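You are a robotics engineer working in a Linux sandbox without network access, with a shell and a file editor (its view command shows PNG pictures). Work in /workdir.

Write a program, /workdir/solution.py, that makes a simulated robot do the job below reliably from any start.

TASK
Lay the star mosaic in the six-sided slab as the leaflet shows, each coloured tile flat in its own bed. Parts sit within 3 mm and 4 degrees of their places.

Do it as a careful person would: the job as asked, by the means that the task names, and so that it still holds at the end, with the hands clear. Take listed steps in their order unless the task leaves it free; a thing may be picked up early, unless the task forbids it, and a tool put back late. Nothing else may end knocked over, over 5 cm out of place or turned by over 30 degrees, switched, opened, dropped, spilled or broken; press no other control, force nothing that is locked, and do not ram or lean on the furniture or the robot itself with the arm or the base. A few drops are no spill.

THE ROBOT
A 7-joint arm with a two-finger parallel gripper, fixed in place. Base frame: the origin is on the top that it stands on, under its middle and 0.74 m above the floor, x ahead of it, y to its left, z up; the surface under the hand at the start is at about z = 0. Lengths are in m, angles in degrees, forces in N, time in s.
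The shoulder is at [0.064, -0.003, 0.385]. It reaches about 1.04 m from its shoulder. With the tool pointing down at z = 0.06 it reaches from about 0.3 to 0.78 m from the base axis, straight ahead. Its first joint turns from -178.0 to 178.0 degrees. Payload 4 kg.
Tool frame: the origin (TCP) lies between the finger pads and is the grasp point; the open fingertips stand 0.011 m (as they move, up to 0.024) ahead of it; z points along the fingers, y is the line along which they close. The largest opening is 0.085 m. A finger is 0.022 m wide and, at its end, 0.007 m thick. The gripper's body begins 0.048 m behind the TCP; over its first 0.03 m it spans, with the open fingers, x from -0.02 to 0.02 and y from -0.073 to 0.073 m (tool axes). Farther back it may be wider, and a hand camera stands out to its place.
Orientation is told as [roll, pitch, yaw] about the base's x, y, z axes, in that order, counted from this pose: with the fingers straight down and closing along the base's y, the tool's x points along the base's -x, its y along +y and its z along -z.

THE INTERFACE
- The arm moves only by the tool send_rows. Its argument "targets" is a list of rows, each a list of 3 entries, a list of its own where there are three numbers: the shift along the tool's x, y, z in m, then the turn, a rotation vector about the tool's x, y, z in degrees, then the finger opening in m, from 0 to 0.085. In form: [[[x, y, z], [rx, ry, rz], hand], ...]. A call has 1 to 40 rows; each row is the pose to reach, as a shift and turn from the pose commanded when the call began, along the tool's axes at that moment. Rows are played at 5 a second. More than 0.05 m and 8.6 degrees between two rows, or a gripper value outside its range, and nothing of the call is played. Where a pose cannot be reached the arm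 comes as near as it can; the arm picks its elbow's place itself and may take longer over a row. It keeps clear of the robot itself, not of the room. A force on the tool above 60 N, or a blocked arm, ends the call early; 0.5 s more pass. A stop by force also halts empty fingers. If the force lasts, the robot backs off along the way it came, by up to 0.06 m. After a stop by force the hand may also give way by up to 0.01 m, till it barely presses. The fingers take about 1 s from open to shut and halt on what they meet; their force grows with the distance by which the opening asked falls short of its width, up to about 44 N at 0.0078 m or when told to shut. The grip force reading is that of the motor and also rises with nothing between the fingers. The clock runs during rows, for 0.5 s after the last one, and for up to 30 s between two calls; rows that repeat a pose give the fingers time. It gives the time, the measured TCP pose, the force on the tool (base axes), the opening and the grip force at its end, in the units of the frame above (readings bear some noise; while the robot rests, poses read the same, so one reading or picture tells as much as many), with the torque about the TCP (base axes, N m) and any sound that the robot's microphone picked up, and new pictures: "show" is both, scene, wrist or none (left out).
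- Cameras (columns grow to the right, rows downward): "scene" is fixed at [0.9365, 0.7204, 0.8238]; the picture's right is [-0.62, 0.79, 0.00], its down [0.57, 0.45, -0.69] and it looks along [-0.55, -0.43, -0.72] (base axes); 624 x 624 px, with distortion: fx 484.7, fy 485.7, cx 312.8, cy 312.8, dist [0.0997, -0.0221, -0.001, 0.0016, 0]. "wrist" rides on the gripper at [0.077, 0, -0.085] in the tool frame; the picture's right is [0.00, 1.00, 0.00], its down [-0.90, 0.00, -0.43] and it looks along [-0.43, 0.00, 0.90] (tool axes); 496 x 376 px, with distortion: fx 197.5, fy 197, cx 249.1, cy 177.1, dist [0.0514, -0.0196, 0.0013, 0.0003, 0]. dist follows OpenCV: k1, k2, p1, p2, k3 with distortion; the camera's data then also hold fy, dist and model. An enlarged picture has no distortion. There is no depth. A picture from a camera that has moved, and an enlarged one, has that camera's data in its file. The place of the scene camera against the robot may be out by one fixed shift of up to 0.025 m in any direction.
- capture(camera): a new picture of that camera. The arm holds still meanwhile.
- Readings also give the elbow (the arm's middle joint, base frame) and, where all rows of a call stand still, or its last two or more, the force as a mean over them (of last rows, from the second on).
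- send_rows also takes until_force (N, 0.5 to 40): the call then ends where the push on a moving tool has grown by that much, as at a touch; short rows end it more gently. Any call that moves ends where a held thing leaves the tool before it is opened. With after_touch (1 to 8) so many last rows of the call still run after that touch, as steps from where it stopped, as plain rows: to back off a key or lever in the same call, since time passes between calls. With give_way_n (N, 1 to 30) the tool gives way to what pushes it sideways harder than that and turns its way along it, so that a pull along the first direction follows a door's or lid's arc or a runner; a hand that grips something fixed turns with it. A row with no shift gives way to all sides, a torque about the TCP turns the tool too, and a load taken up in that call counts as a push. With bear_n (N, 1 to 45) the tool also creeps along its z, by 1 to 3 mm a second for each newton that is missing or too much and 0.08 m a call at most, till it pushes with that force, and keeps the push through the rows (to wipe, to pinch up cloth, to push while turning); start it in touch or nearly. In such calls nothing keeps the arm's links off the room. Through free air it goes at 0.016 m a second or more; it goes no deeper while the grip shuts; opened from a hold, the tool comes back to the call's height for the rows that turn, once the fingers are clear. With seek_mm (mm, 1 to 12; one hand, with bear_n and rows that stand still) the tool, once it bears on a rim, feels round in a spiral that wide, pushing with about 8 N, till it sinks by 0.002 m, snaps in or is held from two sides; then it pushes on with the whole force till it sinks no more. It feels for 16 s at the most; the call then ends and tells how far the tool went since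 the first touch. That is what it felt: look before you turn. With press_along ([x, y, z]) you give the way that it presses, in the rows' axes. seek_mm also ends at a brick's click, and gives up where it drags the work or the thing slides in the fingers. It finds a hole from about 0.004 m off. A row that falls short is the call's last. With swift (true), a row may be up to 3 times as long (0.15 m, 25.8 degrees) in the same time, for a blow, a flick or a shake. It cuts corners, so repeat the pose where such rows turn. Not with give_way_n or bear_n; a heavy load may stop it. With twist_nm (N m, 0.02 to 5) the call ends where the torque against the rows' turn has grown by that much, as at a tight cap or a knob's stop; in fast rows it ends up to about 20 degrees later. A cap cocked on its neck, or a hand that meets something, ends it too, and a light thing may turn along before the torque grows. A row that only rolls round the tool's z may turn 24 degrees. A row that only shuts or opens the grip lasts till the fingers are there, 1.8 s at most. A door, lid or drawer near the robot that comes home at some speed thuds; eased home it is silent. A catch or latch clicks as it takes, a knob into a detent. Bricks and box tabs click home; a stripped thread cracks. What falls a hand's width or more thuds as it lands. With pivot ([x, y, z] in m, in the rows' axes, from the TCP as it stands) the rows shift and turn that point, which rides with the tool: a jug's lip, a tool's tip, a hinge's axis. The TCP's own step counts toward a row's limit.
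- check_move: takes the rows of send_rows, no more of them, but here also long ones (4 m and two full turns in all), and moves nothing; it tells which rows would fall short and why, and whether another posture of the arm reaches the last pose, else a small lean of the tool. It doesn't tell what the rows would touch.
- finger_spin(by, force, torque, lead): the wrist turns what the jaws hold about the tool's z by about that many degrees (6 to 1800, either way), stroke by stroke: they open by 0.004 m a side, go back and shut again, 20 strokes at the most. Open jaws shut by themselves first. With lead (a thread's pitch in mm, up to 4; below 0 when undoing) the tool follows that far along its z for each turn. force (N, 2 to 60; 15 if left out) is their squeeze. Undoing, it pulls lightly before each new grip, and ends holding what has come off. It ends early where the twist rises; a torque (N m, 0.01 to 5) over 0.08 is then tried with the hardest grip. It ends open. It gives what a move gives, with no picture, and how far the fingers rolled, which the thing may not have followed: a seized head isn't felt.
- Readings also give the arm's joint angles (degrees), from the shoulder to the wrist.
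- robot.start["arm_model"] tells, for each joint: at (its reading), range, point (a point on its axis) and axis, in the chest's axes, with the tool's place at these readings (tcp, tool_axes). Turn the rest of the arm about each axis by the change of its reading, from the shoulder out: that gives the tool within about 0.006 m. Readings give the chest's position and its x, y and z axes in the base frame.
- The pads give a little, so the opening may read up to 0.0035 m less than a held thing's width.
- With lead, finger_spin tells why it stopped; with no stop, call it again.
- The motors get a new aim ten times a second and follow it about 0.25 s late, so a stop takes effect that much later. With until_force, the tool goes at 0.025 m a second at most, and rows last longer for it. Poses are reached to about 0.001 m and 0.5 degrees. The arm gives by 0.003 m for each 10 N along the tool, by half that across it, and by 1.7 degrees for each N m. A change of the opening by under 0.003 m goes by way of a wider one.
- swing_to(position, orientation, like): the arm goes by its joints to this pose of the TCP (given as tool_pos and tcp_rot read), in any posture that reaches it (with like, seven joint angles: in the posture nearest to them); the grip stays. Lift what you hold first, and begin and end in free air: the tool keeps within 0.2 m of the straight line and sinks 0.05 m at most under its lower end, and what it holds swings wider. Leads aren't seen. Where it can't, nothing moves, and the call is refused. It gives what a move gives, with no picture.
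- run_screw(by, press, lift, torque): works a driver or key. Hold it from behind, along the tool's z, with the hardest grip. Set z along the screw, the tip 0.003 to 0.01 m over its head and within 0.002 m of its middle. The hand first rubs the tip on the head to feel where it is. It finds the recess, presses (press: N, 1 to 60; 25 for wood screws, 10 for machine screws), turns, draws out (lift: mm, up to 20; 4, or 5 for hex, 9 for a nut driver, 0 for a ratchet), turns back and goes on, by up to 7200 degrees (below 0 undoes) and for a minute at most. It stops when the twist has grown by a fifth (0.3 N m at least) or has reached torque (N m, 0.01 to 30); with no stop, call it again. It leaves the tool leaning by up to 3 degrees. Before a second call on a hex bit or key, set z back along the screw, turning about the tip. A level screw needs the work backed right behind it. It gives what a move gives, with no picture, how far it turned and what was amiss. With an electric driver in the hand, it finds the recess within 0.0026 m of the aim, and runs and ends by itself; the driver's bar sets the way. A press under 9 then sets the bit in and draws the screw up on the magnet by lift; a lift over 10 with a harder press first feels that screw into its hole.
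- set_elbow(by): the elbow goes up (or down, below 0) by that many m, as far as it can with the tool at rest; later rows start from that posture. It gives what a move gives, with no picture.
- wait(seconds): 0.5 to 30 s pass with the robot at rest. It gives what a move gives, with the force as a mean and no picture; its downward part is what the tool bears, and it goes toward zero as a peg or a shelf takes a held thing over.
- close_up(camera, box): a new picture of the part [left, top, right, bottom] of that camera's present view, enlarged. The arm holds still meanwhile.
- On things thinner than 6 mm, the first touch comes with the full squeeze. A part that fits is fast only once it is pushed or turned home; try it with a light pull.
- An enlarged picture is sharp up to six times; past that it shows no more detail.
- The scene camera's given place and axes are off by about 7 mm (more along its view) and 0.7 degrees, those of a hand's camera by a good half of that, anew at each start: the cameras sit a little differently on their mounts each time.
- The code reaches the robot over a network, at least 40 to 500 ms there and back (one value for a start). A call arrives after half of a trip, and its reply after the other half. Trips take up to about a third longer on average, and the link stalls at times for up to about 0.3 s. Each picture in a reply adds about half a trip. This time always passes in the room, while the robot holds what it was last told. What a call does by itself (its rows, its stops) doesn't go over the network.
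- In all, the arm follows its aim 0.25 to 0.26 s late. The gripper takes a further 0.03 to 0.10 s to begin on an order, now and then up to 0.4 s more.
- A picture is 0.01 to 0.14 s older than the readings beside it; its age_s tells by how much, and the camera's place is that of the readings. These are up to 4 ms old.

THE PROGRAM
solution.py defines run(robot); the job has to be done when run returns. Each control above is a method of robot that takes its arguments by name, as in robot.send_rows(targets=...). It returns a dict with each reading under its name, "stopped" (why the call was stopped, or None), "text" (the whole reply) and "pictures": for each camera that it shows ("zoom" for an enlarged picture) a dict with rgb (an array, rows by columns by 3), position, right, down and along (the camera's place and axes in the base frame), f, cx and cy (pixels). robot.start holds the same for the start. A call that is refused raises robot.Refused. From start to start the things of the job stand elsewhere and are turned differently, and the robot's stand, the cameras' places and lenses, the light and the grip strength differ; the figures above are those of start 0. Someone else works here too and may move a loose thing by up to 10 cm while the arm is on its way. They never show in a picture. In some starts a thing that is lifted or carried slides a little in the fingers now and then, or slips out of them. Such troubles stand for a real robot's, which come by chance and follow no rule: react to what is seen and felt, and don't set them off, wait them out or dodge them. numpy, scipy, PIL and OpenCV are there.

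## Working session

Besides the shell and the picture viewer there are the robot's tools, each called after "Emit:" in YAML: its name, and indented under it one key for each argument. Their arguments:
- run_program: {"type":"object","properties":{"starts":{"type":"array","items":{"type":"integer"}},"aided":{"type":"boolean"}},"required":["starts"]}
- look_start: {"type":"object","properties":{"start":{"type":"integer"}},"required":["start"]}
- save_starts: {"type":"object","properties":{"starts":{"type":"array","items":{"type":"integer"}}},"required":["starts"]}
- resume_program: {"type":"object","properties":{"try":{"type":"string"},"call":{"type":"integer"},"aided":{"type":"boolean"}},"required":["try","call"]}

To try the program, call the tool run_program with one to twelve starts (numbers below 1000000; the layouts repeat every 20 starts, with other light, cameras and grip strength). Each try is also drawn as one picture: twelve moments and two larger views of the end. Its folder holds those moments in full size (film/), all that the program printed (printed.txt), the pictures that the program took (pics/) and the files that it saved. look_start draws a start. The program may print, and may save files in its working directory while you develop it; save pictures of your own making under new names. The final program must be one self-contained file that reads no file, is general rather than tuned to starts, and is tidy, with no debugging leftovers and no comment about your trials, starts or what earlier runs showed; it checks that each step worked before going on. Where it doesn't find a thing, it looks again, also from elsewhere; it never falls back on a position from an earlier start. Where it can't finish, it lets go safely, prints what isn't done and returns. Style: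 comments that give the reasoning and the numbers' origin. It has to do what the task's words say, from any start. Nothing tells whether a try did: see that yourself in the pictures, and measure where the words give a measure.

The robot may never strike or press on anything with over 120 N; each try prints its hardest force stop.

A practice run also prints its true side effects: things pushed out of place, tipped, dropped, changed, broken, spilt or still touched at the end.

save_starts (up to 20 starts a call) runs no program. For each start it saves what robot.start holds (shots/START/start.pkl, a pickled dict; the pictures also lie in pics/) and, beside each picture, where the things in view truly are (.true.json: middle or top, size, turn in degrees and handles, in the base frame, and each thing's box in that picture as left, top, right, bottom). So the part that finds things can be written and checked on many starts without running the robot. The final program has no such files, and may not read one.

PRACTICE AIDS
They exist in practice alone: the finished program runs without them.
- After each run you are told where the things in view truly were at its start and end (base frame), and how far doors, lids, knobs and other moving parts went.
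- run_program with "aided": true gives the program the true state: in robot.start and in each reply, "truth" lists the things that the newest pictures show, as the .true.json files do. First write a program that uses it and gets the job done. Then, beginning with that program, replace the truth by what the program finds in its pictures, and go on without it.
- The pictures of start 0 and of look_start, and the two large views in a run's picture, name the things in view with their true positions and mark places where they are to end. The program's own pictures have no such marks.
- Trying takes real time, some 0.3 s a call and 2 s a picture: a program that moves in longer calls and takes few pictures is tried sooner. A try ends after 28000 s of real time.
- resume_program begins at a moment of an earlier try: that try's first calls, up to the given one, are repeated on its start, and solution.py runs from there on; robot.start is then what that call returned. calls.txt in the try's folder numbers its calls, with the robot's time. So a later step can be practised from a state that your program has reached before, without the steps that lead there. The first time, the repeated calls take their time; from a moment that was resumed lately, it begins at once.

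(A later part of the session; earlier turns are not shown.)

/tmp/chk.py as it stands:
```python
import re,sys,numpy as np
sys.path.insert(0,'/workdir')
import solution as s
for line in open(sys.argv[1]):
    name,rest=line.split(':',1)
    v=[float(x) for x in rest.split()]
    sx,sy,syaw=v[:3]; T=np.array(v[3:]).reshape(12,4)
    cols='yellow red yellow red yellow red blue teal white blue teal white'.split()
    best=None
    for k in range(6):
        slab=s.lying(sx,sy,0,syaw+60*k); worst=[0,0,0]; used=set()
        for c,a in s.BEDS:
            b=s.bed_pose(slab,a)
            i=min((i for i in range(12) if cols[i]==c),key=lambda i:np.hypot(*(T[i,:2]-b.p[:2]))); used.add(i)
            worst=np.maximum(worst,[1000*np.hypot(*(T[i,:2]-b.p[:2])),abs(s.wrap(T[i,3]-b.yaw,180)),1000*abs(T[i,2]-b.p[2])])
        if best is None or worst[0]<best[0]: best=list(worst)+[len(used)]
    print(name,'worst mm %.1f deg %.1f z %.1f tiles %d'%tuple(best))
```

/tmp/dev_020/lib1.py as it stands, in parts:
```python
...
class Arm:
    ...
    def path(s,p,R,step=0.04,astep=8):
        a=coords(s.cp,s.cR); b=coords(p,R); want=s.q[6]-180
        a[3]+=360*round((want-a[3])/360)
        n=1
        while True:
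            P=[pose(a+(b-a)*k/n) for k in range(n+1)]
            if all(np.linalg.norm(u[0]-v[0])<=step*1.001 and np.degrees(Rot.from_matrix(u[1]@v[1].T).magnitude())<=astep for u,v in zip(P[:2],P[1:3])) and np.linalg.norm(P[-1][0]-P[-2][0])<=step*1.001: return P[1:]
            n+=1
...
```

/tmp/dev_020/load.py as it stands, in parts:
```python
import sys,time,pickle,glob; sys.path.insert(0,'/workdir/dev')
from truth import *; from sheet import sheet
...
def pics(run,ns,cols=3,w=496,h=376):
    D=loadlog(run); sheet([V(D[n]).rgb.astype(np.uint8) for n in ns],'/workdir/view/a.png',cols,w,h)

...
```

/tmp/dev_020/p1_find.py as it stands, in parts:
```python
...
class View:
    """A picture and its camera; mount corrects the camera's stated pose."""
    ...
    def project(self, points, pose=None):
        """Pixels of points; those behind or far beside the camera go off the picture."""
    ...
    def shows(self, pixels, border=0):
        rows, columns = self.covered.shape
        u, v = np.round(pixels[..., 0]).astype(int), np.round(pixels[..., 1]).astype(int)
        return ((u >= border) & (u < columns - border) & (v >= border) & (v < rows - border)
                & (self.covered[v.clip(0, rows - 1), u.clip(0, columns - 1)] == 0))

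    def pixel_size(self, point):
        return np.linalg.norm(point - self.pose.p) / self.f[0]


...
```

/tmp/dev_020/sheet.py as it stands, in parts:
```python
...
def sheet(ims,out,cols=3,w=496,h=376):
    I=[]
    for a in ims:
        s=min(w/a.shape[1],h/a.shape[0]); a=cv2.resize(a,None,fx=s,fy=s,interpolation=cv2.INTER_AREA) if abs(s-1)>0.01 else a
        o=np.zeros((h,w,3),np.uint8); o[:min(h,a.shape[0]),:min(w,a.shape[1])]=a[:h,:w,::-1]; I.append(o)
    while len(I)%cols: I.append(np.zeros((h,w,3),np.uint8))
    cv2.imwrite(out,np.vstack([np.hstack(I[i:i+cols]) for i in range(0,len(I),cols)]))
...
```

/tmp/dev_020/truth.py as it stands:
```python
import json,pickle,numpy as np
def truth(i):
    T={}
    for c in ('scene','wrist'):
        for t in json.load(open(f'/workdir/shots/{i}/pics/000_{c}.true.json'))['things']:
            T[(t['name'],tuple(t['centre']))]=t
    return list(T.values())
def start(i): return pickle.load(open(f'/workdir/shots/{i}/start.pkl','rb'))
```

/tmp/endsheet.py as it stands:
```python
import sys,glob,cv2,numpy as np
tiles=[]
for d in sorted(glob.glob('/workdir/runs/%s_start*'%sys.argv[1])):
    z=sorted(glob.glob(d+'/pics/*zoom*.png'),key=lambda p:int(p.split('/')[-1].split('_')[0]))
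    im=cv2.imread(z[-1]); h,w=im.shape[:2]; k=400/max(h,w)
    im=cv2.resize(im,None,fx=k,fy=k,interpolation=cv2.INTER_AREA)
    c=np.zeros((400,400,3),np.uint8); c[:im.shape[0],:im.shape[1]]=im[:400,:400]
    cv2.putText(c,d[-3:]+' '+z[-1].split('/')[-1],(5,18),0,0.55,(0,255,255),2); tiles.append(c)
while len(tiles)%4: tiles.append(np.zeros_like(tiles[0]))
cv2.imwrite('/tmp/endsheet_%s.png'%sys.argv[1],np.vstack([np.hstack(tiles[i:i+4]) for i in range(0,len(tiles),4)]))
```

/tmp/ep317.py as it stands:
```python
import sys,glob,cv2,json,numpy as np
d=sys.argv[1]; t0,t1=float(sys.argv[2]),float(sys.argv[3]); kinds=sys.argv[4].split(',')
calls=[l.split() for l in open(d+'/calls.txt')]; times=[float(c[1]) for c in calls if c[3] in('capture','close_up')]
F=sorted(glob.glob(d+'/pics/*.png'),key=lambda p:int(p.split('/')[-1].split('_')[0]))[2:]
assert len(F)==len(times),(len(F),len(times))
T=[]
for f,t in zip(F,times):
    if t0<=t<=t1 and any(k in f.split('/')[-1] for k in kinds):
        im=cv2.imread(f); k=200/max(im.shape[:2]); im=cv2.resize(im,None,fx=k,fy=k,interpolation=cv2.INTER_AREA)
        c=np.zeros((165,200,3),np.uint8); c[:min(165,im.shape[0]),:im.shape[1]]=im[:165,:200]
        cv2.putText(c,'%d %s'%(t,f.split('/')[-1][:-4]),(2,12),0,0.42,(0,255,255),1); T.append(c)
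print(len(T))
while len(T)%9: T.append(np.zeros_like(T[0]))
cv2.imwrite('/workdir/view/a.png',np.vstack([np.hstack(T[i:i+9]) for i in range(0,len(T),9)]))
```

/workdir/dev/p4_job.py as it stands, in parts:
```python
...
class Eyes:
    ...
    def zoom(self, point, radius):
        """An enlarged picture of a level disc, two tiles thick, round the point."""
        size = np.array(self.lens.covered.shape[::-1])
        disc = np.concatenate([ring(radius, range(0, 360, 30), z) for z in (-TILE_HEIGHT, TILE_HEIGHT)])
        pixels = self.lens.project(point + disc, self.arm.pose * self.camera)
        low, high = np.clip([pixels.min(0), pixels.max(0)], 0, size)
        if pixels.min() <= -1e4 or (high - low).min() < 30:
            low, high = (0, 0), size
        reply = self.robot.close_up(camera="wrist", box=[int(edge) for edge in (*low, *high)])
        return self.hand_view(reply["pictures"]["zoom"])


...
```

Emit:
run_program:
  starts: [410,411,412,413,414,415,416,417,418,419]

```text
start 410: the program ran to its end; ended at 1211 s after 861 calls; force stops 0; side effects: none; picture: runs/021_start410/film.png
truly, at the start (base frame, m): six-sided slab middle [0.448, 0.08, 0.009], turned 180.0 degrees; yellow tile middle [0.563, -0.322, 0.007], turned 104.0 degrees; red tile middle [0.301, 0.338, 0.015], turned 158.0 degrees; yellow tile middle [0.296, 0.484, 0.015], turned 171.0 degrees; red tile middle [0.263, 0.048, 0.007], turned 123.0 degrees; yellow tile middle [0.159, -0.004, 0.007], turned 100.0 degrees; red tile middle [0.477, 0.597, 0.007], turned 105.0 degrees; blue tile middle [0.175, -0.261, 0.007], turned -62.0 degrees; teal tile middle [0.401, 0.295, 0.015], turned -81.0 degrees; white tile middle [0.568, -0.162, 0.007], turned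 30.0 degrees; blue tile middle [0.5, 0.415, 0.007], turned 8.0 degrees; teal tile middle [0.388, -0.203, 0.015], turned -6.0 degrees; white tile middle [0.371, 0.594, 0.007], turned 157.0 degrees; mosaic leaflet middle [0.129, 0.441, 0.133], turned 95.0 degrees; second tile board middle [0.355, 0.395, 0.004], turned 90.0 degrees
truly, at the end (base frame, m): six-sided slab middle [0.448, 0.08, 0.009], turned 180.0 degrees; yellow tile middle [0.447, 0.036, 0.021], turned -89.0 degrees; red tile middle [0.486, 0.058, 0.021], turned 150.0 degrees; yellow tile middle [0.41, 0.101, 0.021], turned 150.0 degrees; red tile middle [0.41, 0.057, 0.021], turned 29.0 degrees; yellow tile middle [0.076, -0.051, 0.007], turned 100.0 degrees; red tile middle [0.448, 0.123, 0.021], turned 90.0 degrees; blue tile middle [0.41, 0.144, 0.021], turned 29.0 degrees; teal tile middle [0.523, 0.08, 0.021], turned -90.0 degrees; white tile middle [0.486, 0.145, 0.021], turned -30.0 degrees; blue tile middle [0.485, 0.014, 0.021], turned 30.0 degrees; teal tile middle [0.372, 0.079, 0.021], turned -90.0 degrees; white tile middle [0.411, 0.016, 0.021], turned 150.0 degrees; second tile board middle [0.355, 0.395, 0.004], turned 90.0 degrees
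Not laid: yellow

start 411: the program ran to its end; ended at 617 s after 547 calls; force stops 0; side effects: none; picture: runs/021_start411/film.png
truly, at the start (base frame, m): six-sided slab middle [0.335, 0.2, 0.009], turned 90.0 degrees; yellow tile middle [0.284, -0.286, 0.007], turned -43.0 degrees; red tile middle [0.309, 0.395, 0.015], turned -97.0 degrees; yellow tile middle [0.414, 0.724, 0.007], turned -122.0 degrees; red tile middle [0.307, -0.186, 0.015], turned -22.0 degrees; yellow tile middle [0.49, -0.084, 0.007], turned 46.0 degrees; red tile middle [0.46, 0.602, 0.011], turned -44.0 degrees; blue tile middle [0.17, 0.02, 0.007], turned 25.0 degrees; teal tile middle [0.409, 0.429, 0.015], turned 119.0 degrees; white tile middle [0.525, -0.247, 0.007], turned 3.0 degrees; blue tile middle [0.353, 0.59, 0.015], turned 83.0 degrees; teal tile middle [0.519, 0.023, 0.007], turned -161.0 degrees; white tile middle [0.545, 0.439, 0.007], turned 144.0 degrees; mosaic leaflet middle [0.136, 0.563, 0.133], turned 92.0 degrees; second tile board middle [0.355, 0.495, 0.004], turned 90.0 degrees
truly, at the end (base frame, m): six-sided slab middle [0.335, 0.2, 0.009], turned 90.0 degrees; yellow tile middle [0.314, 0.237, 0.021], turned -61.0 degrees; red tile middle [0.291, 0.2, 0.021], turned -179.0 degrees; yellow tile middle [0.377, 0.2, 0.021], turned 179.0 degrees; red tile middle [0.356, 0.163, 0.021], turned 120.0 degrees; yellow tile middle [0.313, 0.163, 0.021], turned 60.0 degrees; red tile middle [0.357, 0.238, 0.021], turned 59.0 degrees; blue tile middle [0.334, 0.125, 0.021], turned -180.0 degrees; teal tile middle [0.4, 0.161, 0.021], turned -120.0 degrees; white tile middle [0.27, 0.163, 0.021], turned -59.0 degrees; blue tile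 middle [0.335, 0.274, 0.021], turned 1.0 degrees; teal tile middle [0.27, 0.237, 0.021], turned -121.0 degrees; white tile middle [0.4, 0.237, 0.021], turned 121.0 degrees; second tile board middle [0.355, 0.495, 0.004], turned 90.0 degrees
All twelve tiles lie in their beds.

start 412: the program ran to its end; ended at 750 s after 570 calls; force stops 0; side effects: none; picture: runs/021_start412/film.png
truly, at the start (base frame, m): six-sided slab middle [0.319, 0.192, 0.009], turned 90.0 degrees; yellow tile middle [0.577, -0.029, 0.007], turned 178.0 degrees; red tile middle [0.59, 0.234, 0.007], turned -162.0 degrees; yellow tile middle [0.591, 0.616, 0.007], turned -50.0 degrees; red tile middle [0.477, 0.088, 0.007], turned -98.0 degrees; yellow tile middle [0.414, -0.319, 0.007], turned 0.0 degrees; red tile middle [0.574, 0.389, 0.007], turned -83.0 degrees; blue tile middle [0.201, -0.221, 0.007], turned 57.0 degrees; teal tile middle [0.422, 0.372, 0.015], turned -99.0 degrees; white tile middle [0.359, -0.028, 0.015], turned -71.0 degrees; blue tile middle [0.281, 0.658, 0.012], turned 105.0 degrees; teal tile middle [0.207, -0.044, 0.007], turned 161.0 degrees; white tile middle [0.387, 0.57, 0.015], turned 90.0 degrees; first tile board middle [0.355, -0.095, 0.004], turned 90.0 degrees
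truly, at the end (base frame, m): six-sided slab middle [0.319, 0.192, 0.009], turned 90.0 degrees; yellow tile middle [0.298, 0.229, 0.021], turned 119.0 degrees; red tile middle [0.34, 0.153, 0.021], turned -60.0 degrees; yellow tile middle [0.362, 0.191, 0.021], turned 180.0 degrees; red tile middle [0.275, 0.192, 0.021], turned -1.0 degrees; yellow tile middle [0.296, 0.154, 0.021], turned 59.0 degrees; red tile middle [0.341, 0.229, 0.021], turned -120.0 degrees; blue tile middle [0.317, 0.116, 0.021], turned 179.0 degrees; teal tile middle [0.254, 0.23, 0.021], turned -121.0 degrees; white tile middle [0.253, 0.154, 0.021], turned 120.0 degrees; blue tile middle [0.32, 0.266, 0.021], turned 0.0 degrees; teal tile middle [0.383, 0.153, 0.021], turned -120.0 degrees; white tile middle [0.383, 0.229, 0.021], turned 120.0 degrees; second tile board middle [0.355, 0.495, 0.004], turned 90.0 degrees
A tile slipped out of the fingers and will be looked for again.
A tile slipped out of the fingers and will be looked for again.
All twelve tiles lie in their beds.

start 413: the program ran to its end; ended at 767 s after 525 calls; force stops 0; side effects: none; picture: runs/021_start413/film.png
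truly, at the start (base frame, m): six-sided slab middle [0.335, 0.2, 0.009], turned 90.0 degrees; yellow tile middle [0.594, -0.004, 0.007], turned -21.0 degrees; red tile middle [0.347, 0.396, 0.015], turned -177.0 degrees; yellow tile middle [0.309, 0.495, 0.015], turned -81.0 degrees; red tile middle [0.491, 0.095, 0.007], turned -99.0 degrees; yellow tile middle [0.477, -0.083, 0.007], turned 72.0 degrees; red tile middle [0.397, 0.535, 0.015], turned 114.0 degrees; blue tile middle [0.249, -0.262, 0.007], turned 4.0 degrees; teal tile middle [0.548, 0.369, 0.007], turned 56.0 degrees; white tile middle [0.276, -0.138, 0.015], turned 36.0 degrees; blue tile middle [0.309, 0.595, 0.015], turned -90.0 degrees; teal tile middle [0.26, -0.016, 0.015], turned 37.0 degrees; white tile middle [0.345, 0.708, 0.007], turned -133.0 degrees; mosaic leaflet middle [0.104, 0.572, 0.133], turned 105.0 degrees; second tile board middle [0.355, 0.495, 0.004], turned 90.0 degrees
truly, at the end (base frame, m): six-sided slab middle [0.335, 0.2, 0.009], turned 90.0 degrees; yellow tile middle [0.314, 0.162, 0.021], turned 60.0 degrees; red tile middle [0.357, 0.237, 0.021], turned 59.0 degrees; yellow tile middle [0.378, 0.2, 0.021], turned -180.0 degrees; red tile middle [0.291, 0.2, 0.021], turned -180.0 degrees; yellow tile middle [0.313, 0.238, 0.021], turned 120.0 degrees; red tile middle [0.357, 0.162, 0.021], turned 119.0 degrees; blue tile middle [0.335, 0.125, 0.021], turned 180.0 degrees; teal tile middle [0.27, 0.238, 0.021], turned 60.0 degrees; white tile middle [0.27, 0.163, 0.021], turned 120.0 degrees; blue tile middle [0.335, 0.275, 0.021], turned -179.0 degrees; teal tile middle [0.4, 0.162, 0.021], turned 60.0 degrees; white tile middle [0.4, 0.237, 0.021], turned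 -61.0 degrees; second tile board middle [0.355, 0.495, 0.004], turned 90.0 degrees
A tile slipped out of the fingers and will be looked for again.
The red tile is not flat in its bed and will be squared up.
A tile slipped out of the fingers and will be looked for again.
All twelve tiles lie in their beds.

start 414: the program ran to its end; ended at 655 s after 507 calls; force stops 0; side effects: none; picture: runs/021_start414/film.png
truly, at the start (base frame, m): six-sided slab middle [0.307, 0.199, 0.009], turned 178.0 degrees; yellow tile middle [0.258, -0.25, 0.013], turned 39.0 degrees; red tile middle [0.319, 0.445, 0.015], turned -92.0 degrees; yellow tile middle [0.399, 0.701, 0.007], turned 150.0 degrees; red tile middle [0.321, -0.148, 0.015], turned 22.0 degrees; yellow tile middle [0.338, 0.001, 0.015], turned 171.0 degrees; red tile middle [0.528, 0.302, 0.007], turned 132.0 degrees; blue tile middle [0.502, -0.285, 0.007], turned 112.0 degrees; teal tile middle [0.539, 0.533, 0.007], turned -134.0 degrees; white tile middle [0.432, -0.041, 0.015], turned -84.0 degrees; blue tile middle [0.288, 0.549, 0.015], turned -172.0 degrees; teal tile middle [0.198, -0.058, 0.007], turned 132.0 degrees; white tile middle [0.38, 0.529, 0.015], turned -22.0 degrees; first tile board middle [0.355, -0.095, 0.004], turned 90.0 degrees
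truly, at the end (base frame, m): six-sided slab middle [0.307, 0.199, 0.009], turned 178.0 degrees; yellow tile middle [0.308, 0.243, 0.021], turned 88.0 degrees; red tile middle [0.345, 0.22, 0.021], turned -151.0 degrees; yellow tile middle [0.343, 0.176, 0.021], turned 149.0 degrees; red tile middle [0.27, 0.222, 0.021], turned -33.0 degrees; yellow tile middle [0.268, 0.179, 0.021], turned -152.0 degrees; red tile middle [0.305, 0.156, 0.021], turned -93.0 degrees; blue tile middle [0.347, 0.263, 0.021], turned 148.0 degrees; teal tile middle [0.342, 0.133, 0.021], turned -151.0 degrees; white tile middle [0.382, 0.196, 0.021], turned 88.0 degrees; blue tile middle [0.266, 0.136, 0.021], turned 148.0 degrees; teal tile middle [0.272, 0.265, 0.021], turned -152.0 degrees; white tile middle [0.231, 0.202, 0.021], turned -92.0 degrees; second tile board middle [0.355, 0.495, 0.004], turned 90.0 degrees; first tile board middle [0.355, -0.095, 0.004], turned 90.0 degrees
All twelve tiles lie in their beds.

start 415: the program ran to its end; ended at 641 s after 469 calls; force stops 0; side effects: none; picture: runs/021_start415/film.png
truly, at the start (base frame, m): six-sided slab middle [0.387, 0.073, 0.009], turned 178.0 degrees; yellow tile middle [0.568, -0.293, 0.007], turned -157.0 degrees; red tile middle [0.292, 0.283, 0.015], turned -99.0 degrees; yellow tile middle [0.529, 0.555, 0.007], turned 114.0 degrees; red tile middle [0.286, -0.165, 0.015], turned -109.0 degrees; yellow tile middle [0.207, 0.017, 0.007], turned -126.0 degrees; red tile middle [0.326, 0.431, 0.015], turned -174.0 degrees; blue tile middle [0.218, -0.283, 0.007], turned -78.0 degrees; teal tile middle [0.511, 0.461, 0.007], turned -153.0 degrees; white tile middle [0.393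, -0.155, 0.015], turned -64.0 degrees; blue tile middle [0.297, 0.522, 0.015], turned -151.0 degrees; teal tile middle [0.495, -0.111, 0.007], turned -138.0 degrees; white tile middle [0.493, 0.305, 0.007], turned -98.0 degrees; mosaic leaflet middle [0.128, 0.417, 0.133], turned 89.0 degrees; second tile board middle [0.341, 0.382, 0.004], turned 88.0 degrees
truly, at the end (base frame, m): six-sided slab middle [0.387, 0.073, 0.009], turned 178.0 degrees; yellow tile middle [0.351, 0.095, 0.021], turned 148.0 degrees; red tile middle [0.424, 0.049, 0.021], turned -31.0 degrees; yellow tile middle [0.424, 0.093, 0.021], turned 28.0 degrees; red tile middle [0.349, 0.052, 0.021], turned 28.0 degrees; yellow tile middle [0.385, 0.029, 0.021], turned -92.0 degrees; red tile middle [0.388, 0.115, 0.021], turned 88.0 degrees; blue tile middle [0.351, 0.138, 0.021], turned 28.0 degrees; teal tile middle [0.462, 0.07, 0.021], turned 87.0 degrees; white tile middle [0.348, 0.009, 0.021], turned -32.0 degrees; blue tile middle [0.423, 0.007, 0.021], turned -151.0 degrees; teal tile middle [0.311, 0.075, 0.021], turned -92.0 degrees; white tile middle [0.426, 0.136, 0.021], turned 148.0 degrees; second tile board middle [0.341, 0.382, 0.004], turned 88.0 degrees
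All twelve tiles lie in their beds.

start 416: the program ran to its end; ended at 653 s after 553 calls; force stops 0; side effects: none; picture: runs/021_start416/film.png
truly, at the start (base frame, m): six-sided slab middle [0.329, 0.306, 0.009], turned 90.0 degrees; yellow tile middle [0.3, -0.213, 0.007], turned -15.0 degrees; red tile middle [0.548, 0.41, 0.007], turned 145.0 degrees; yellow tile middle [0.384, 0.519, 0.015], turned -120.0 degrees; red tile middle [0.294, -0.104, 0.015], turned -131.0 degrees; yellow tile middle [0.284, 0.134, 0.015], turned -28.0 degrees; red tile middle [0.296, 0.676, 0.015], turned -115.0 degrees; blue tile middle [0.567, 0.144, 0.007], turned -86.0 degrees; teal tile middle [0.504, 0.308, 0.007], turned 113.0 degrees; white tile middle [0.428, -0.044, 0.015], turned 45.0 degrees; blue tile middle [0.547, 0.517, 0.007], turned -108.0 degrees; teal tile middle [0.226, 0.007, 0.007], turned -11.0 degrees; white tile middle [0.525, 0.657, 0.007], turned 51.0 degrees; mosaic leaflet middle [0.123, 0.672, 0.133], turned 87.0 degrees; second tile board middle [0.353, 0.596, 0.004], turned 90.0 degrees
truly, at the end (base frame, m): six-sided slab middle [0.329, 0.306, 0.009], turned 90.0 degrees; yellow tile middle [0.308, 0.344, 0.021], turned 119.0 degrees; red tile middle [0.351, 0.345, 0.021], turned -120.0 degrees; yellow tile middle [0.372, 0.305, 0.021], turned 0.0 degrees; red tile middle [0.351, 0.269, 0.021], turned -61.0 degrees; yellow tile middle [0.306, 0.269, 0.021], turned 60.0 degrees; red tile middle [0.285, 0.307, 0.021], turned 179.0 degrees; blue tile middle [0.328, 0.232, 0.021], turned -180.0 degrees; teal tile middle [0.394, 0.268, 0.021], turned 60.0 degrees; white tile middle [0.263, 0.269, 0.021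], turned 120.0 degrees; blue tile middle [0.33, 0.382, 0.021], turned -1.0 degrees; teal tile middle [0.264, 0.344, 0.021], turned 59.0 degrees; white tile middle [0.394, 0.344, 0.021], turned 119.0 degrees; first tile board middle [0.355, 0.005, 0.004], turned 90.0 degrees; second tile board middle [0.353, 0.596, 0.004], turned 90.0 degrees
A tile slipped out of the fingers and will be looked for again.
All twelve tiles lie in their beds.

start 417: the program ran to its end; ended at 666 s after 610 calls; force stops 0; side effects: none; picture: runs/021_start417/film.png
truly, at the start (base frame, m): six-sided slab middle [0.346, -0.07, 0.009], turned -131.0 degrees; yellow tile middle [0.37, -0.467, 0.007], turned 12.0 degrees; red tile middle [0.529, 0.052, 0.015], turned 85.0 degrees; yellow tile middle [0.625, 0.133, 0.015], turned 132.0 degrees; red tile middle [0.151, -0.286, 0.015], turned -138.0 degrees; yellow tile middle [0.376, -0.35, 0.007], turned 49.0 degrees; red tile middle [0.781, 0.127, 0.012], turned -161.0 degrees; blue tile middle [0.074, -0.181, 0.007], turned -28.0 degrees; teal tile middle [0.719, -0.005, 0.007], turned 32.0 degrees; white tile middle [0.072, -0.416, 0.014], turned -82.0 degrees; blue tile middle [0.753, 0.256, 0.007], turned 174.0 degrees; teal tile middle [0.444, -0.266, 0.007], turned 91.0 degrees; white tile middle [0.597, -0.197, 0.007], turned 73.0 degrees; second tile board middle [0.602, 0.104, 0.004], turned 39.0 degrees; mosaic leaflet middle [0.49, 0.322, 0.133], turned 45.0 degrees
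truly, at the end (base frame, m): six-sided slab middle [0.346, -0.07, 0.009], turned -131.0 degrees; yellow tile middle [0.354, -0.029, 0.021], turned 79.0 degrees; red tile middle [0.337, -0.113, 0.021], turned 79.0 degrees; yellow tile middle [0.305, -0.085, 0.021], turned 20.0 degrees; red tile middle [0.313, -0.042, 0.021], turned 140.0 degrees; yellow tile middle [0.378, -0.099, 0.021], turned 139.0 degrees; red tile middle [0.387, -0.056, 0.021], turned -162.0 degrees; blue tile middle [0.394, -0.013, 0.021], turned -41.0 degrees; teal tile middle [0.371, -0.141, 0.021], turned 20.0 degrees; white tile middle [0.273, -0.056, 0.021], turned -101.0 degrees; blue tile middle [0.296, -0.127, 0.021], turned -42.0 degrees; teal tile middle [0.321, 0.0, 0.021], turned 19.0 degrees; white tile middle [0.42, -0.084, 0.021], turned 79.0 degrees; second tile board middle [0.602, 0.104, 0.004], turned 39.0 degrees
A tile slipped out of the fingers and will be looked for again.
A tile slipped out of the fingers and will be looked for again.
A tile slipped out of the fingers and will be looked for again.
A tile slipped out of the fingers and will be looked for again.
A tile slipped out of the fingers and will be looked for again.
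All twelve tiles lie in their beds.

start 418: the program ran to its end; ended at 668 s after 491 calls; force stops 0; side effects: none; picture: runs/021_start418/film.png
truly, at the start (base frame, m): six-sided slab middle [0.502, 0.187, 0.009], turned -8.0 degrees; yellow tile middle [0.495, -0.131, 0.007], turned 173.0 degrees; red tile middle [0.511, 0.564, 0.007], turned 72.0 degrees; yellow tile middle [0.345, 0.359, 0.015], turned -161.0 degrees; red tile middle [0.274, -0.205, 0.015], turned 41.0 degrees; yellow tile middle [0.2, 0.017, 0.007], turned -169.0 degrees; red tile middle [0.393, 0.546, 0.015], turned -88.0 degrees; blue tile middle [0.229, -0.099, 0.007], turned -70.0 degrees; teal tile middle [0.524, 0.377, 0.007], turned -127.0 degrees; white tile middle [0.538, -0.011, 0.007], turned -132.0 degrees; blue tile middle [0.397, 0.692, 0.007], turned 8.0 degrees; teal tile middle [0.329, -0.031, 0.015], turned -112.0 degrees; white tile middle [0.309, 0.589, 0.015], turned 145.0 degrees; first tile board middle [0.355, -0.095, 0.004], turned 90.0 degrees; second tile board middle [0.355, 0.495, 0.004], turned 90.0 degrees
truly, at the end (base frame, m): six-sided slab middle [0.502, 0.187, 0.009], turned -8.0 degrees; yellow tile middle [0.543, 0.204, 0.021], turned -158.0 degrees; red tile middle [0.535, 0.161, 0.021], turned 141.0 degrees; yellow tile middle [0.495, 0.144, 0.021], turned -98.0 degrees; red tile middle [0.509, 0.231, 0.021], turned 81.0 degrees; yellow tile middle [0.467, 0.214, 0.021], turned 142.0 degrees; red tile middle [0.461, 0.171, 0.021], turned -160.0 degrees; blue tile middle [0.474, 0.256, 0.021], turned 22.0 degrees; teal tile middle [0.576, 0.176, 0.021], turned -99.0 degrees; white tile middle [0.549, 0.245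, 0.021], turned 141.0 degrees; blue tile middle [0.528, 0.117, 0.021], turned 21.0 degrees; teal tile middle [0.428, 0.197, 0.021], turned -99.0 degrees; white tile middle [0.455, 0.129, 0.021], turned -39.0 degrees; first tile board middle [0.355, -0.095, 0.004], turned 90.0 degrees
A tile slipped out of the fingers and will be looked for again.
All twelve tiles lie in their beds.

start 419: the program ran to its end; ended at 874 s after 654 calls; force stops 0; side effects: none; picture: runs/021_start419/film.png
truly, at the start (base frame, m): six-sided slab middle [0.308, -0.095, 0.009], turned 45.0 degrees; yellow tile middle [0.104, -0.368, 0.015], turned 146.0 degrees; red tile middle [0.642, 0.227, 0.011], turned 50.0 degrees; yellow tile middle [0.521, -0.245, 0.007], turned -17.0 degrees; red tile middle [0.18, -0.302, 0.015], turned -168.0 degrees; yellow tile middle [0.303, -0.355, 0.007], turned -119.0 degrees; red tile middle [0.789, 0.05, 0.007], turned -145.0 degrees; blue tile middle [-0.05, -0.371, 0.015], turned -38.0 degrees; teal tile middle [0.396, -0.245, 0.007], turned 144.0 degrees; white tile middle [0.176, -0.536, 0.007], turned 107.0 degrees; blue tile middle [0.537, 0.183, 0.015], turned 34.0 degrees; teal tile middle [0.035, -0.438, 0.015], turned -130.0 degrees; white tile middle [0.7, 0.015, 0.007], turned -59.0 degrees; second tile board middle [0.523, 0.098, 0.004], turned 46.0 degrees; mosaic leaflet middle [0.412, 0.298, 0.133], turned 46.0 degrees
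truly, at the end (base frame, m): six-sided slab middle [0.308, -0.095, 0.009], turned 45.0 degrees; yellow tile middle [0.319, -0.053, 0.021], turned 75.0 degrees; red tile middle [0.349, -0.084, 0.021], turned 14.0 degrees; yellow tile middle [0.339, -0.127, 0.021], turned -45.0 degrees; red tile middle [0.276, -0.064, 0.021], turned -45.0 degrees; yellow tile middle [0.265, -0.107, 0.021], turned 15.0 degrees; red tile middle [0.296, -0.138, 0.021], turned -105.0 degrees; blue tile middle [0.36, -0.042, 0.021], turned 136.0 degrees; teal tile middle [0.289, -0.024, 0.021], turned -165.0 degrees; white tile middle [0.234, -0.076, 0.021], turned -106.0 degrees; blue tile middle [0.254, -0.148, 0.021], turned -45.0 degrees; teal tile middle [0.327, -0.168, 0.021], turned 15.0 degrees; white tile middle [0.38, -0.114, 0.021], turned -105.0 degrees; second tile board middle [0.523, 0.098, 0.004], turned 46.0 degrees
A tile slipped out of the fingers and will be looked for again.
A tile slipped out of the fingers and will be looked for again.
A tile slipped out of the fingers and will be looked for again.
A tile slipped out of the fingers and will be looked for again.
A tile slipped out of the fingers and will be looked for again.
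All twelve tiles lie in their beds.
```

View /workdir/runs/021_start410/film.png

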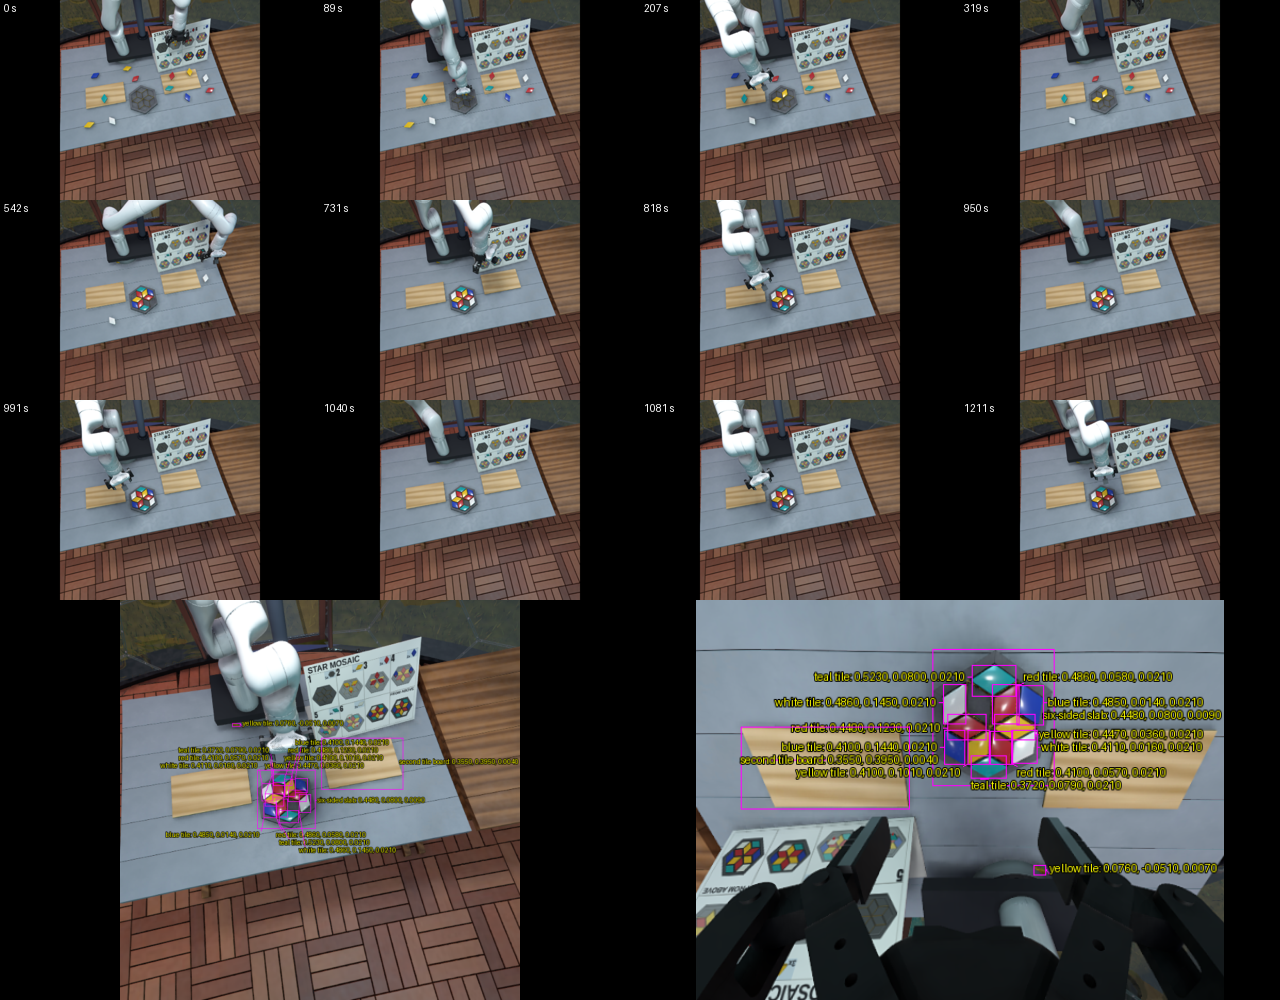

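```bash
cd /workdir && cat > /tmp/near.py <<'E'
import sys,json,glob; sys.path.insert(0,'/workdir/dev')
from load import *
d='/workdir/runs/021_start410/'
calls=[l.split() for l in open(d+'/calls.txt')]; times=[0,0]+[float(c[1]) for c in calls if c[3] in('capture','close_up')]
F=sorted(glob.glob(d+'/pics/*.png'),key=lambda p:int(p.split('/')[-1].split('_')[0]))
T=[]
for f,t in zip(F,times):
    if 'zoom' in f or t>260: continue
    p=json.load(open(f[:-4]+'.json')); p['rgb']=cv2.imread(f)[...,::-1]; v=View(p)
    px=v.project(np.array([[.1,-.04,.007]]))
    if not v.shows(px,5)[0]: continue
    h=int(0.13/v.pixel_size(np.array([.1,-.04,0])))
    c=cv2.resize(cv2.getRectSubPix(np.ascontiguousarray(p['rgb']),(2*h,2*h),tuple(map(float,px[0]))),(330,330),interpolation=cv2.INTER_CUBIC)
    c=(255*(c/255.)**0.7).astype(np.uint8)
    cv2.putText(c,'%d %s'%(t,f.split('/')[-1][:-4]),(2,14),0,0.5,(255,255,0),1); T.append(c)
print(len(T)); sheet(T[:20],'/workdir/view/a.png',5,330,330)
E
python /tmp/near.py
```

```text
28
```

View /workdir/view/a.png

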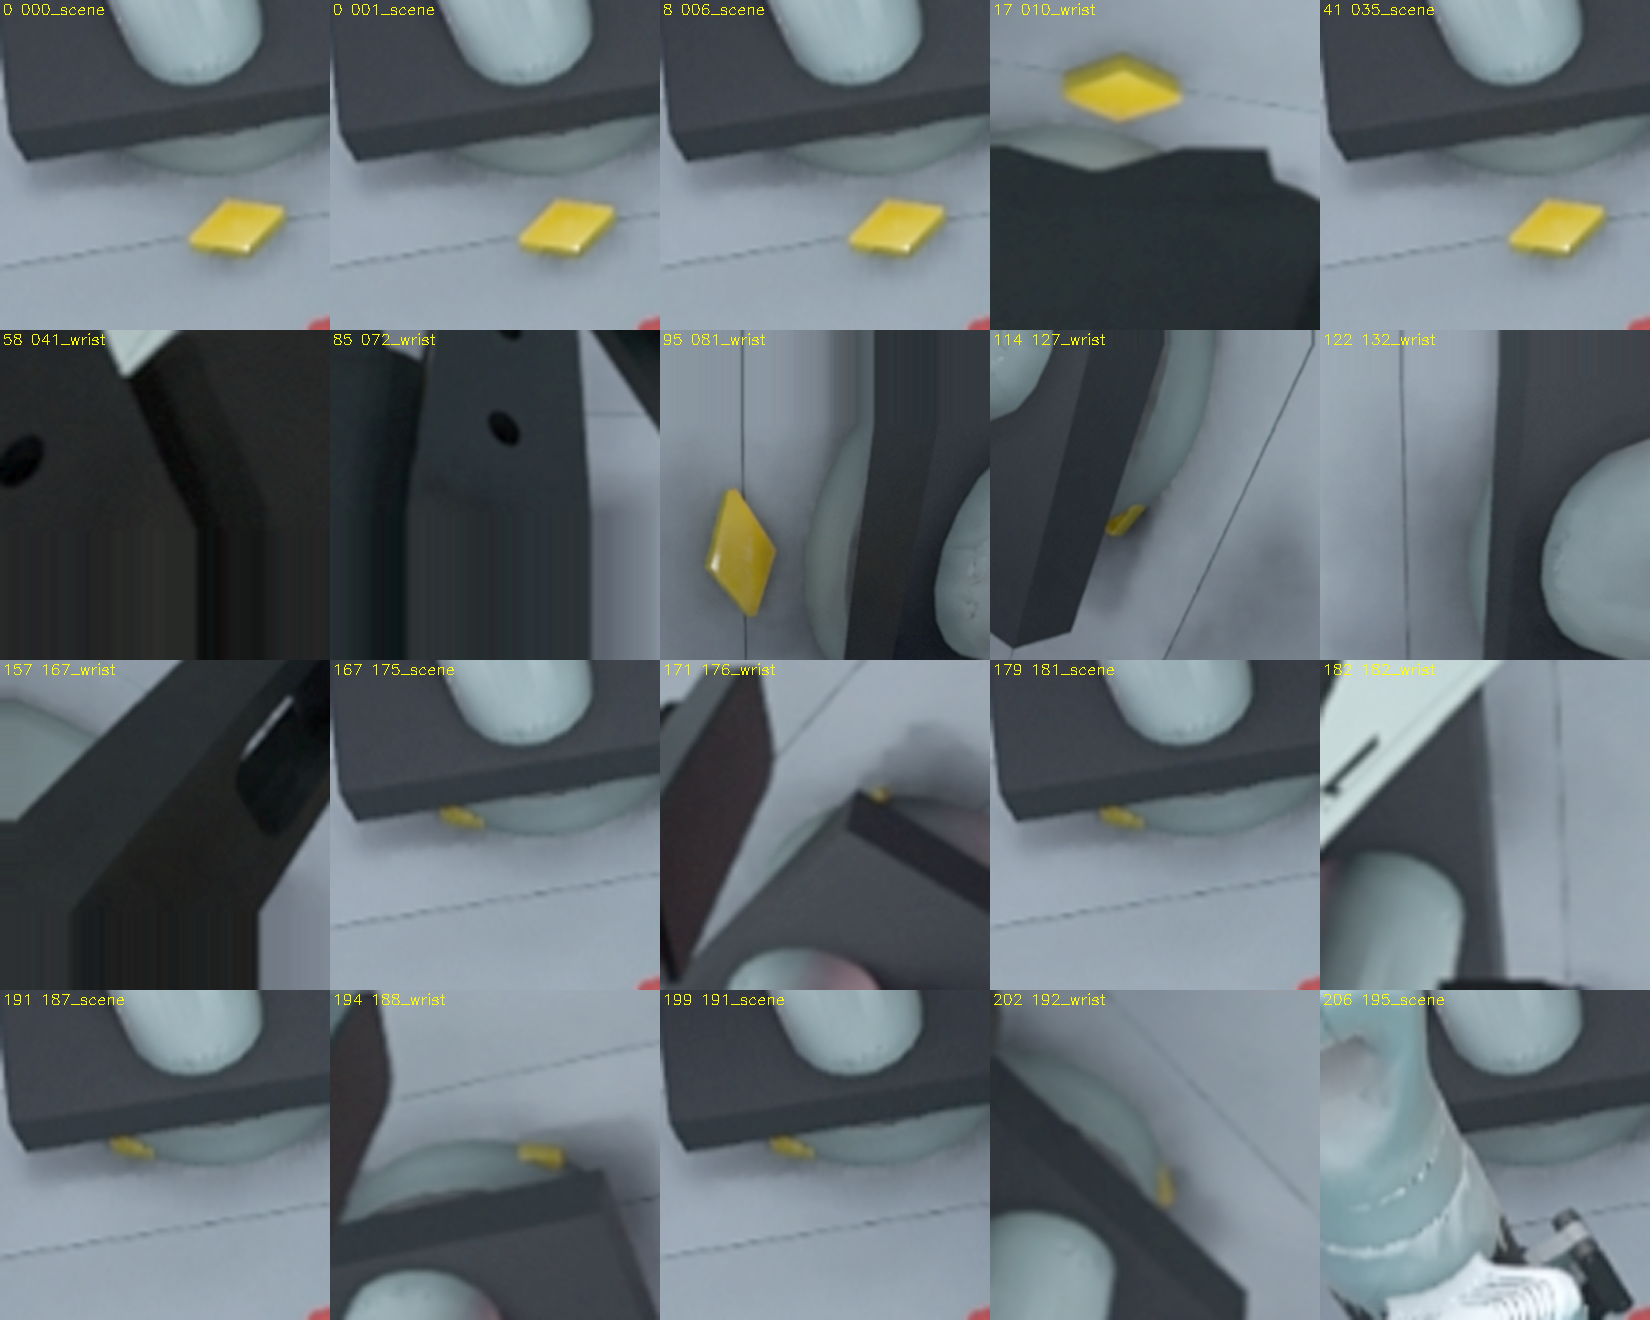

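```bash
cd /workdir && awk '$2>=88 && $2<=124' runs/021_start410/calls.txt | awk '{printf "%s:%s ", $2, $4} END{print ""}'; ls runs/021_start410/pics | awk -F_ '$1>=75 && $1<=135' | grep png | tr '\n' ' '; python - <<'E'
import json,glob
for f in sorted(glob.glob('/workdir/runs/021_start410/pics/*.json'),key=lambda p:int(p.split('/')[-1].split('_')[0])):
    n=int(f.split('/')[-1].split('_')[0])
    if 75<=n<=135: p=json.load(open(f)); print(f.split('/')[-1],p['position'],p['along'])
E
python /tmp/ep317.py runs/021_start410 94 123 zoom,wrist
```

```text
89.0:send_rows 91.1:send_rows 91.9:send_rows 92.0:check_move 95.8:send_rows 95.9:capture 96.3:check_move 96.5:check_move 96.5:check_move 96.7:check_move 96.8:check_move 96.9:check_move 97.0:check_move 97.1:check_move 97.2:check_move 97.3:check_move 97.5:check_move 97.6:check_move 97.7:check_move 97.8:check_move 97.9:check_move 98.0:check_move 98.1:check_move 98.2:check_move 98.3:check_move 98.5:check_move 98.6:check_move 98.7:check_move 98.8:check_move 99.0:check_move 99.1:check_move 99.2:check_move 99.3:check_move 99.4:check_move 99.7:check_move 99.8:check_move 100.0:check_move 100.1:check_move 100.2:check_move 100.3:check_move 100.4:check_move 100.5:check_move 100.6:check_move 105.5:send_rows 108.5:send_rows 108.6:close_up 112.0:set_elbow 112.1:check_move 114.3:send_rows 114.4:capture 114.8:check_move 119.6:send_rows 122.5:send_rows 122.5:capture 122.8:check_move 
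081_wrist.png 122_zoom.png 127_wrist.png 132_wrist.png 081_wrist.json [0.2341, -0.0112, 0.2129] [-0.293, 0.4406, -0.8486]
122_zoom.json [0.191, -0.04, 0.1595] [-0.2686, 0.3165, -0.9098]
127_wrist.json [0.2338, -0.0033, 0.2113] [-0.1212, -0.3648, -0.9231]
132_wrist.json [0.2138, -0.0097, 0.319] [-0.1442, 0.4352, -0.8887]
4
```

View /workdir/view/a.png

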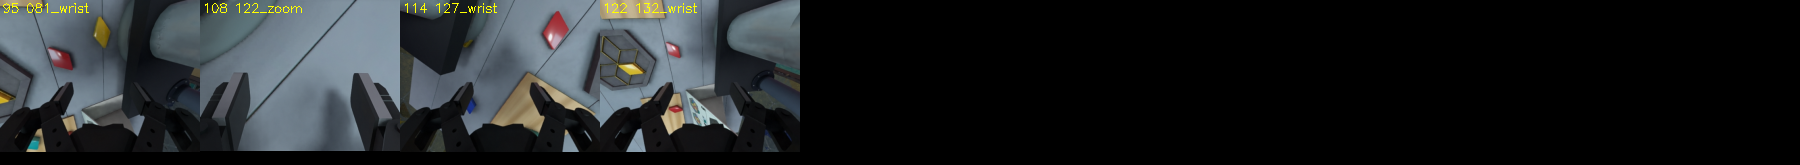

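```bash
cd /workdir && cat > /tmp/e021.txt <<'E'
411: .335 .2 90 .314 .237 .021 -61 .291 .2 .021 -179 .377 .2 .021 179 .356 .163 .021 120 .313 .163 .021 60 .357 .238 .021 59 .334 .125 .021 -180 .4 .161 .021 -120 .27 .163 .021 -59 .335 .274 .021 1 .27 .237 .021 -121 .4 .237 .021 121
412: .319 .192 90 .298 .229 .021 119 .34 .153 .021 -60 .362 .191 .021 180 .275 .192 .021 -1 .296 .154 .021 59 .341 .229 .021 -120 .317 .116 .021 179 .254 .23 .021 -121 .253 .154 .021 120 .32 .266 .021 0 .383 .153 .021 -120 .383 .229 .021 120
413: .335 .2 90 .314 .162 .021 60 .357 .237 .021 59 .378 .2 .021 -180 .291 .2 .021 -180 .313 .238 .021 120 .357 .162 .021 119 .335 .125 .021 180 .27 .238 .021 60 .27 .163 .021 120 .335 .275 .021 -179 .4 .162 .021 60 .4 .237 .021 -61
414: .307 .199 178 .308 .243 .021 88 .345 .22 .021 -151 .343 .176 .021 149 .27 .222 .021 -33 .268 .179 .021 -152 .305 .156 .021 -93 .347 .263 .021 148 .342 .133 .021 -151 .382 .196 .021 88 .266 .136 .021 148 .272 .265 .021 -152 .231 .202 .021 -92
415: .387 .073 178 .351 .095 .021 148 .424 .049 .021 -31 .424 .093 .021 28 .349 .052 .021 28 .385 .029 .021 -92 .388 .115 .021 88 .351 .138 .021 28 .462 .07 .021 87 .348 .009 .021 -32 .423 .007 .021 -151 .311 .075 .021 -92 .426 .136 .021 148
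416: .329 .306 90 .308 .344 .021 119 .351 .345 .021 -120 .372 .305 .021 0 .351 .269 .021 -61 .306 .269 .021 60 .285 .307 .021 179 .328 .232 .021 -180 .394 .268 .021 60 .263 .269 .021 120 .33 .382 .021 -1 .264 .344 .021 59 .394 .344 .021 119
417: .346 -.07 -131 .354 -.029 .021 79 .337 -.113 .021 79 .305 -.085 .021 20 .313 -.042 .021 140 .378 -.099 .021 139 .387 -.056 .021 -162 .394 -.013 .021 -41 .371 -.141 .021 20 .273 -.056 .021 -101 .296 -.127 .021 -42 .321 0 .021 19 .42 -.084 .021 79
418: .502 .187 -8 .543 .204 .021 -158 .535 .161 .021 141 .495 .144 .021 -98 .509 .231 .021 81 .467 .214 .021 142 .461 .171 .021 -160 .474 .256 .021 22 .576 .176 .021 -99 .549 .245 .021 141 .528 .117 .021 21 .428 .197 .021 -99 .455 .129 .021 -39
419: .308 -.095 45 .319 -.053 .021 75 .349 -.084 .021 14 .339 -.127 .021 -45 .276 -.064 .021 -45 .265 -.107 .021 15 .296 -.138 .021 -105 .36 -.042 .021 136 .289 -.024 .021 -165 .234 -.076 .021 -106 .254 -.148 .021 -45 .327 -.168 .021 15 .38 -.114 .021 -105
E
python /tmp/chk.py /tmp/e021.txt; sed -i 's/np.zeros((400,400,3),np.uint8); c\[:im.shape\[0\],:im.shape\[1\]\]=im\[:400,:400\]/np.zeros((305,400,3),np.uint8); c[:min(305,im.shape[0]),:im.shape[1]]=im[:305,:400]/' /tmp/endsheet.py; python /tmp/endsheet.py 021
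```

```text
411 worst mm 1.5 deg 1.0 z 0.2 tiles 12
412 worst mm 2.2 deg 1.0 z 0.2 tiles 12
413 worst mm 0.8 deg 1.0 z 0.2 tiles 12
414 worst mm 1.4 deg 1.0 z 0.2 tiles 12
415 worst mm 1.5 deg 1.0 z 0.2 tiles 12
416 worst mm 1.5 deg 1.0 z 0.2 tiles 12
417 worst mm 1.5 deg 1.0 z 0.2 tiles 12
418 worst mm 2.1 deg 2.0 z 0.2 tiles 12
419 worst mm 1.6 deg 1.0 z 0.2 tiles 12
```

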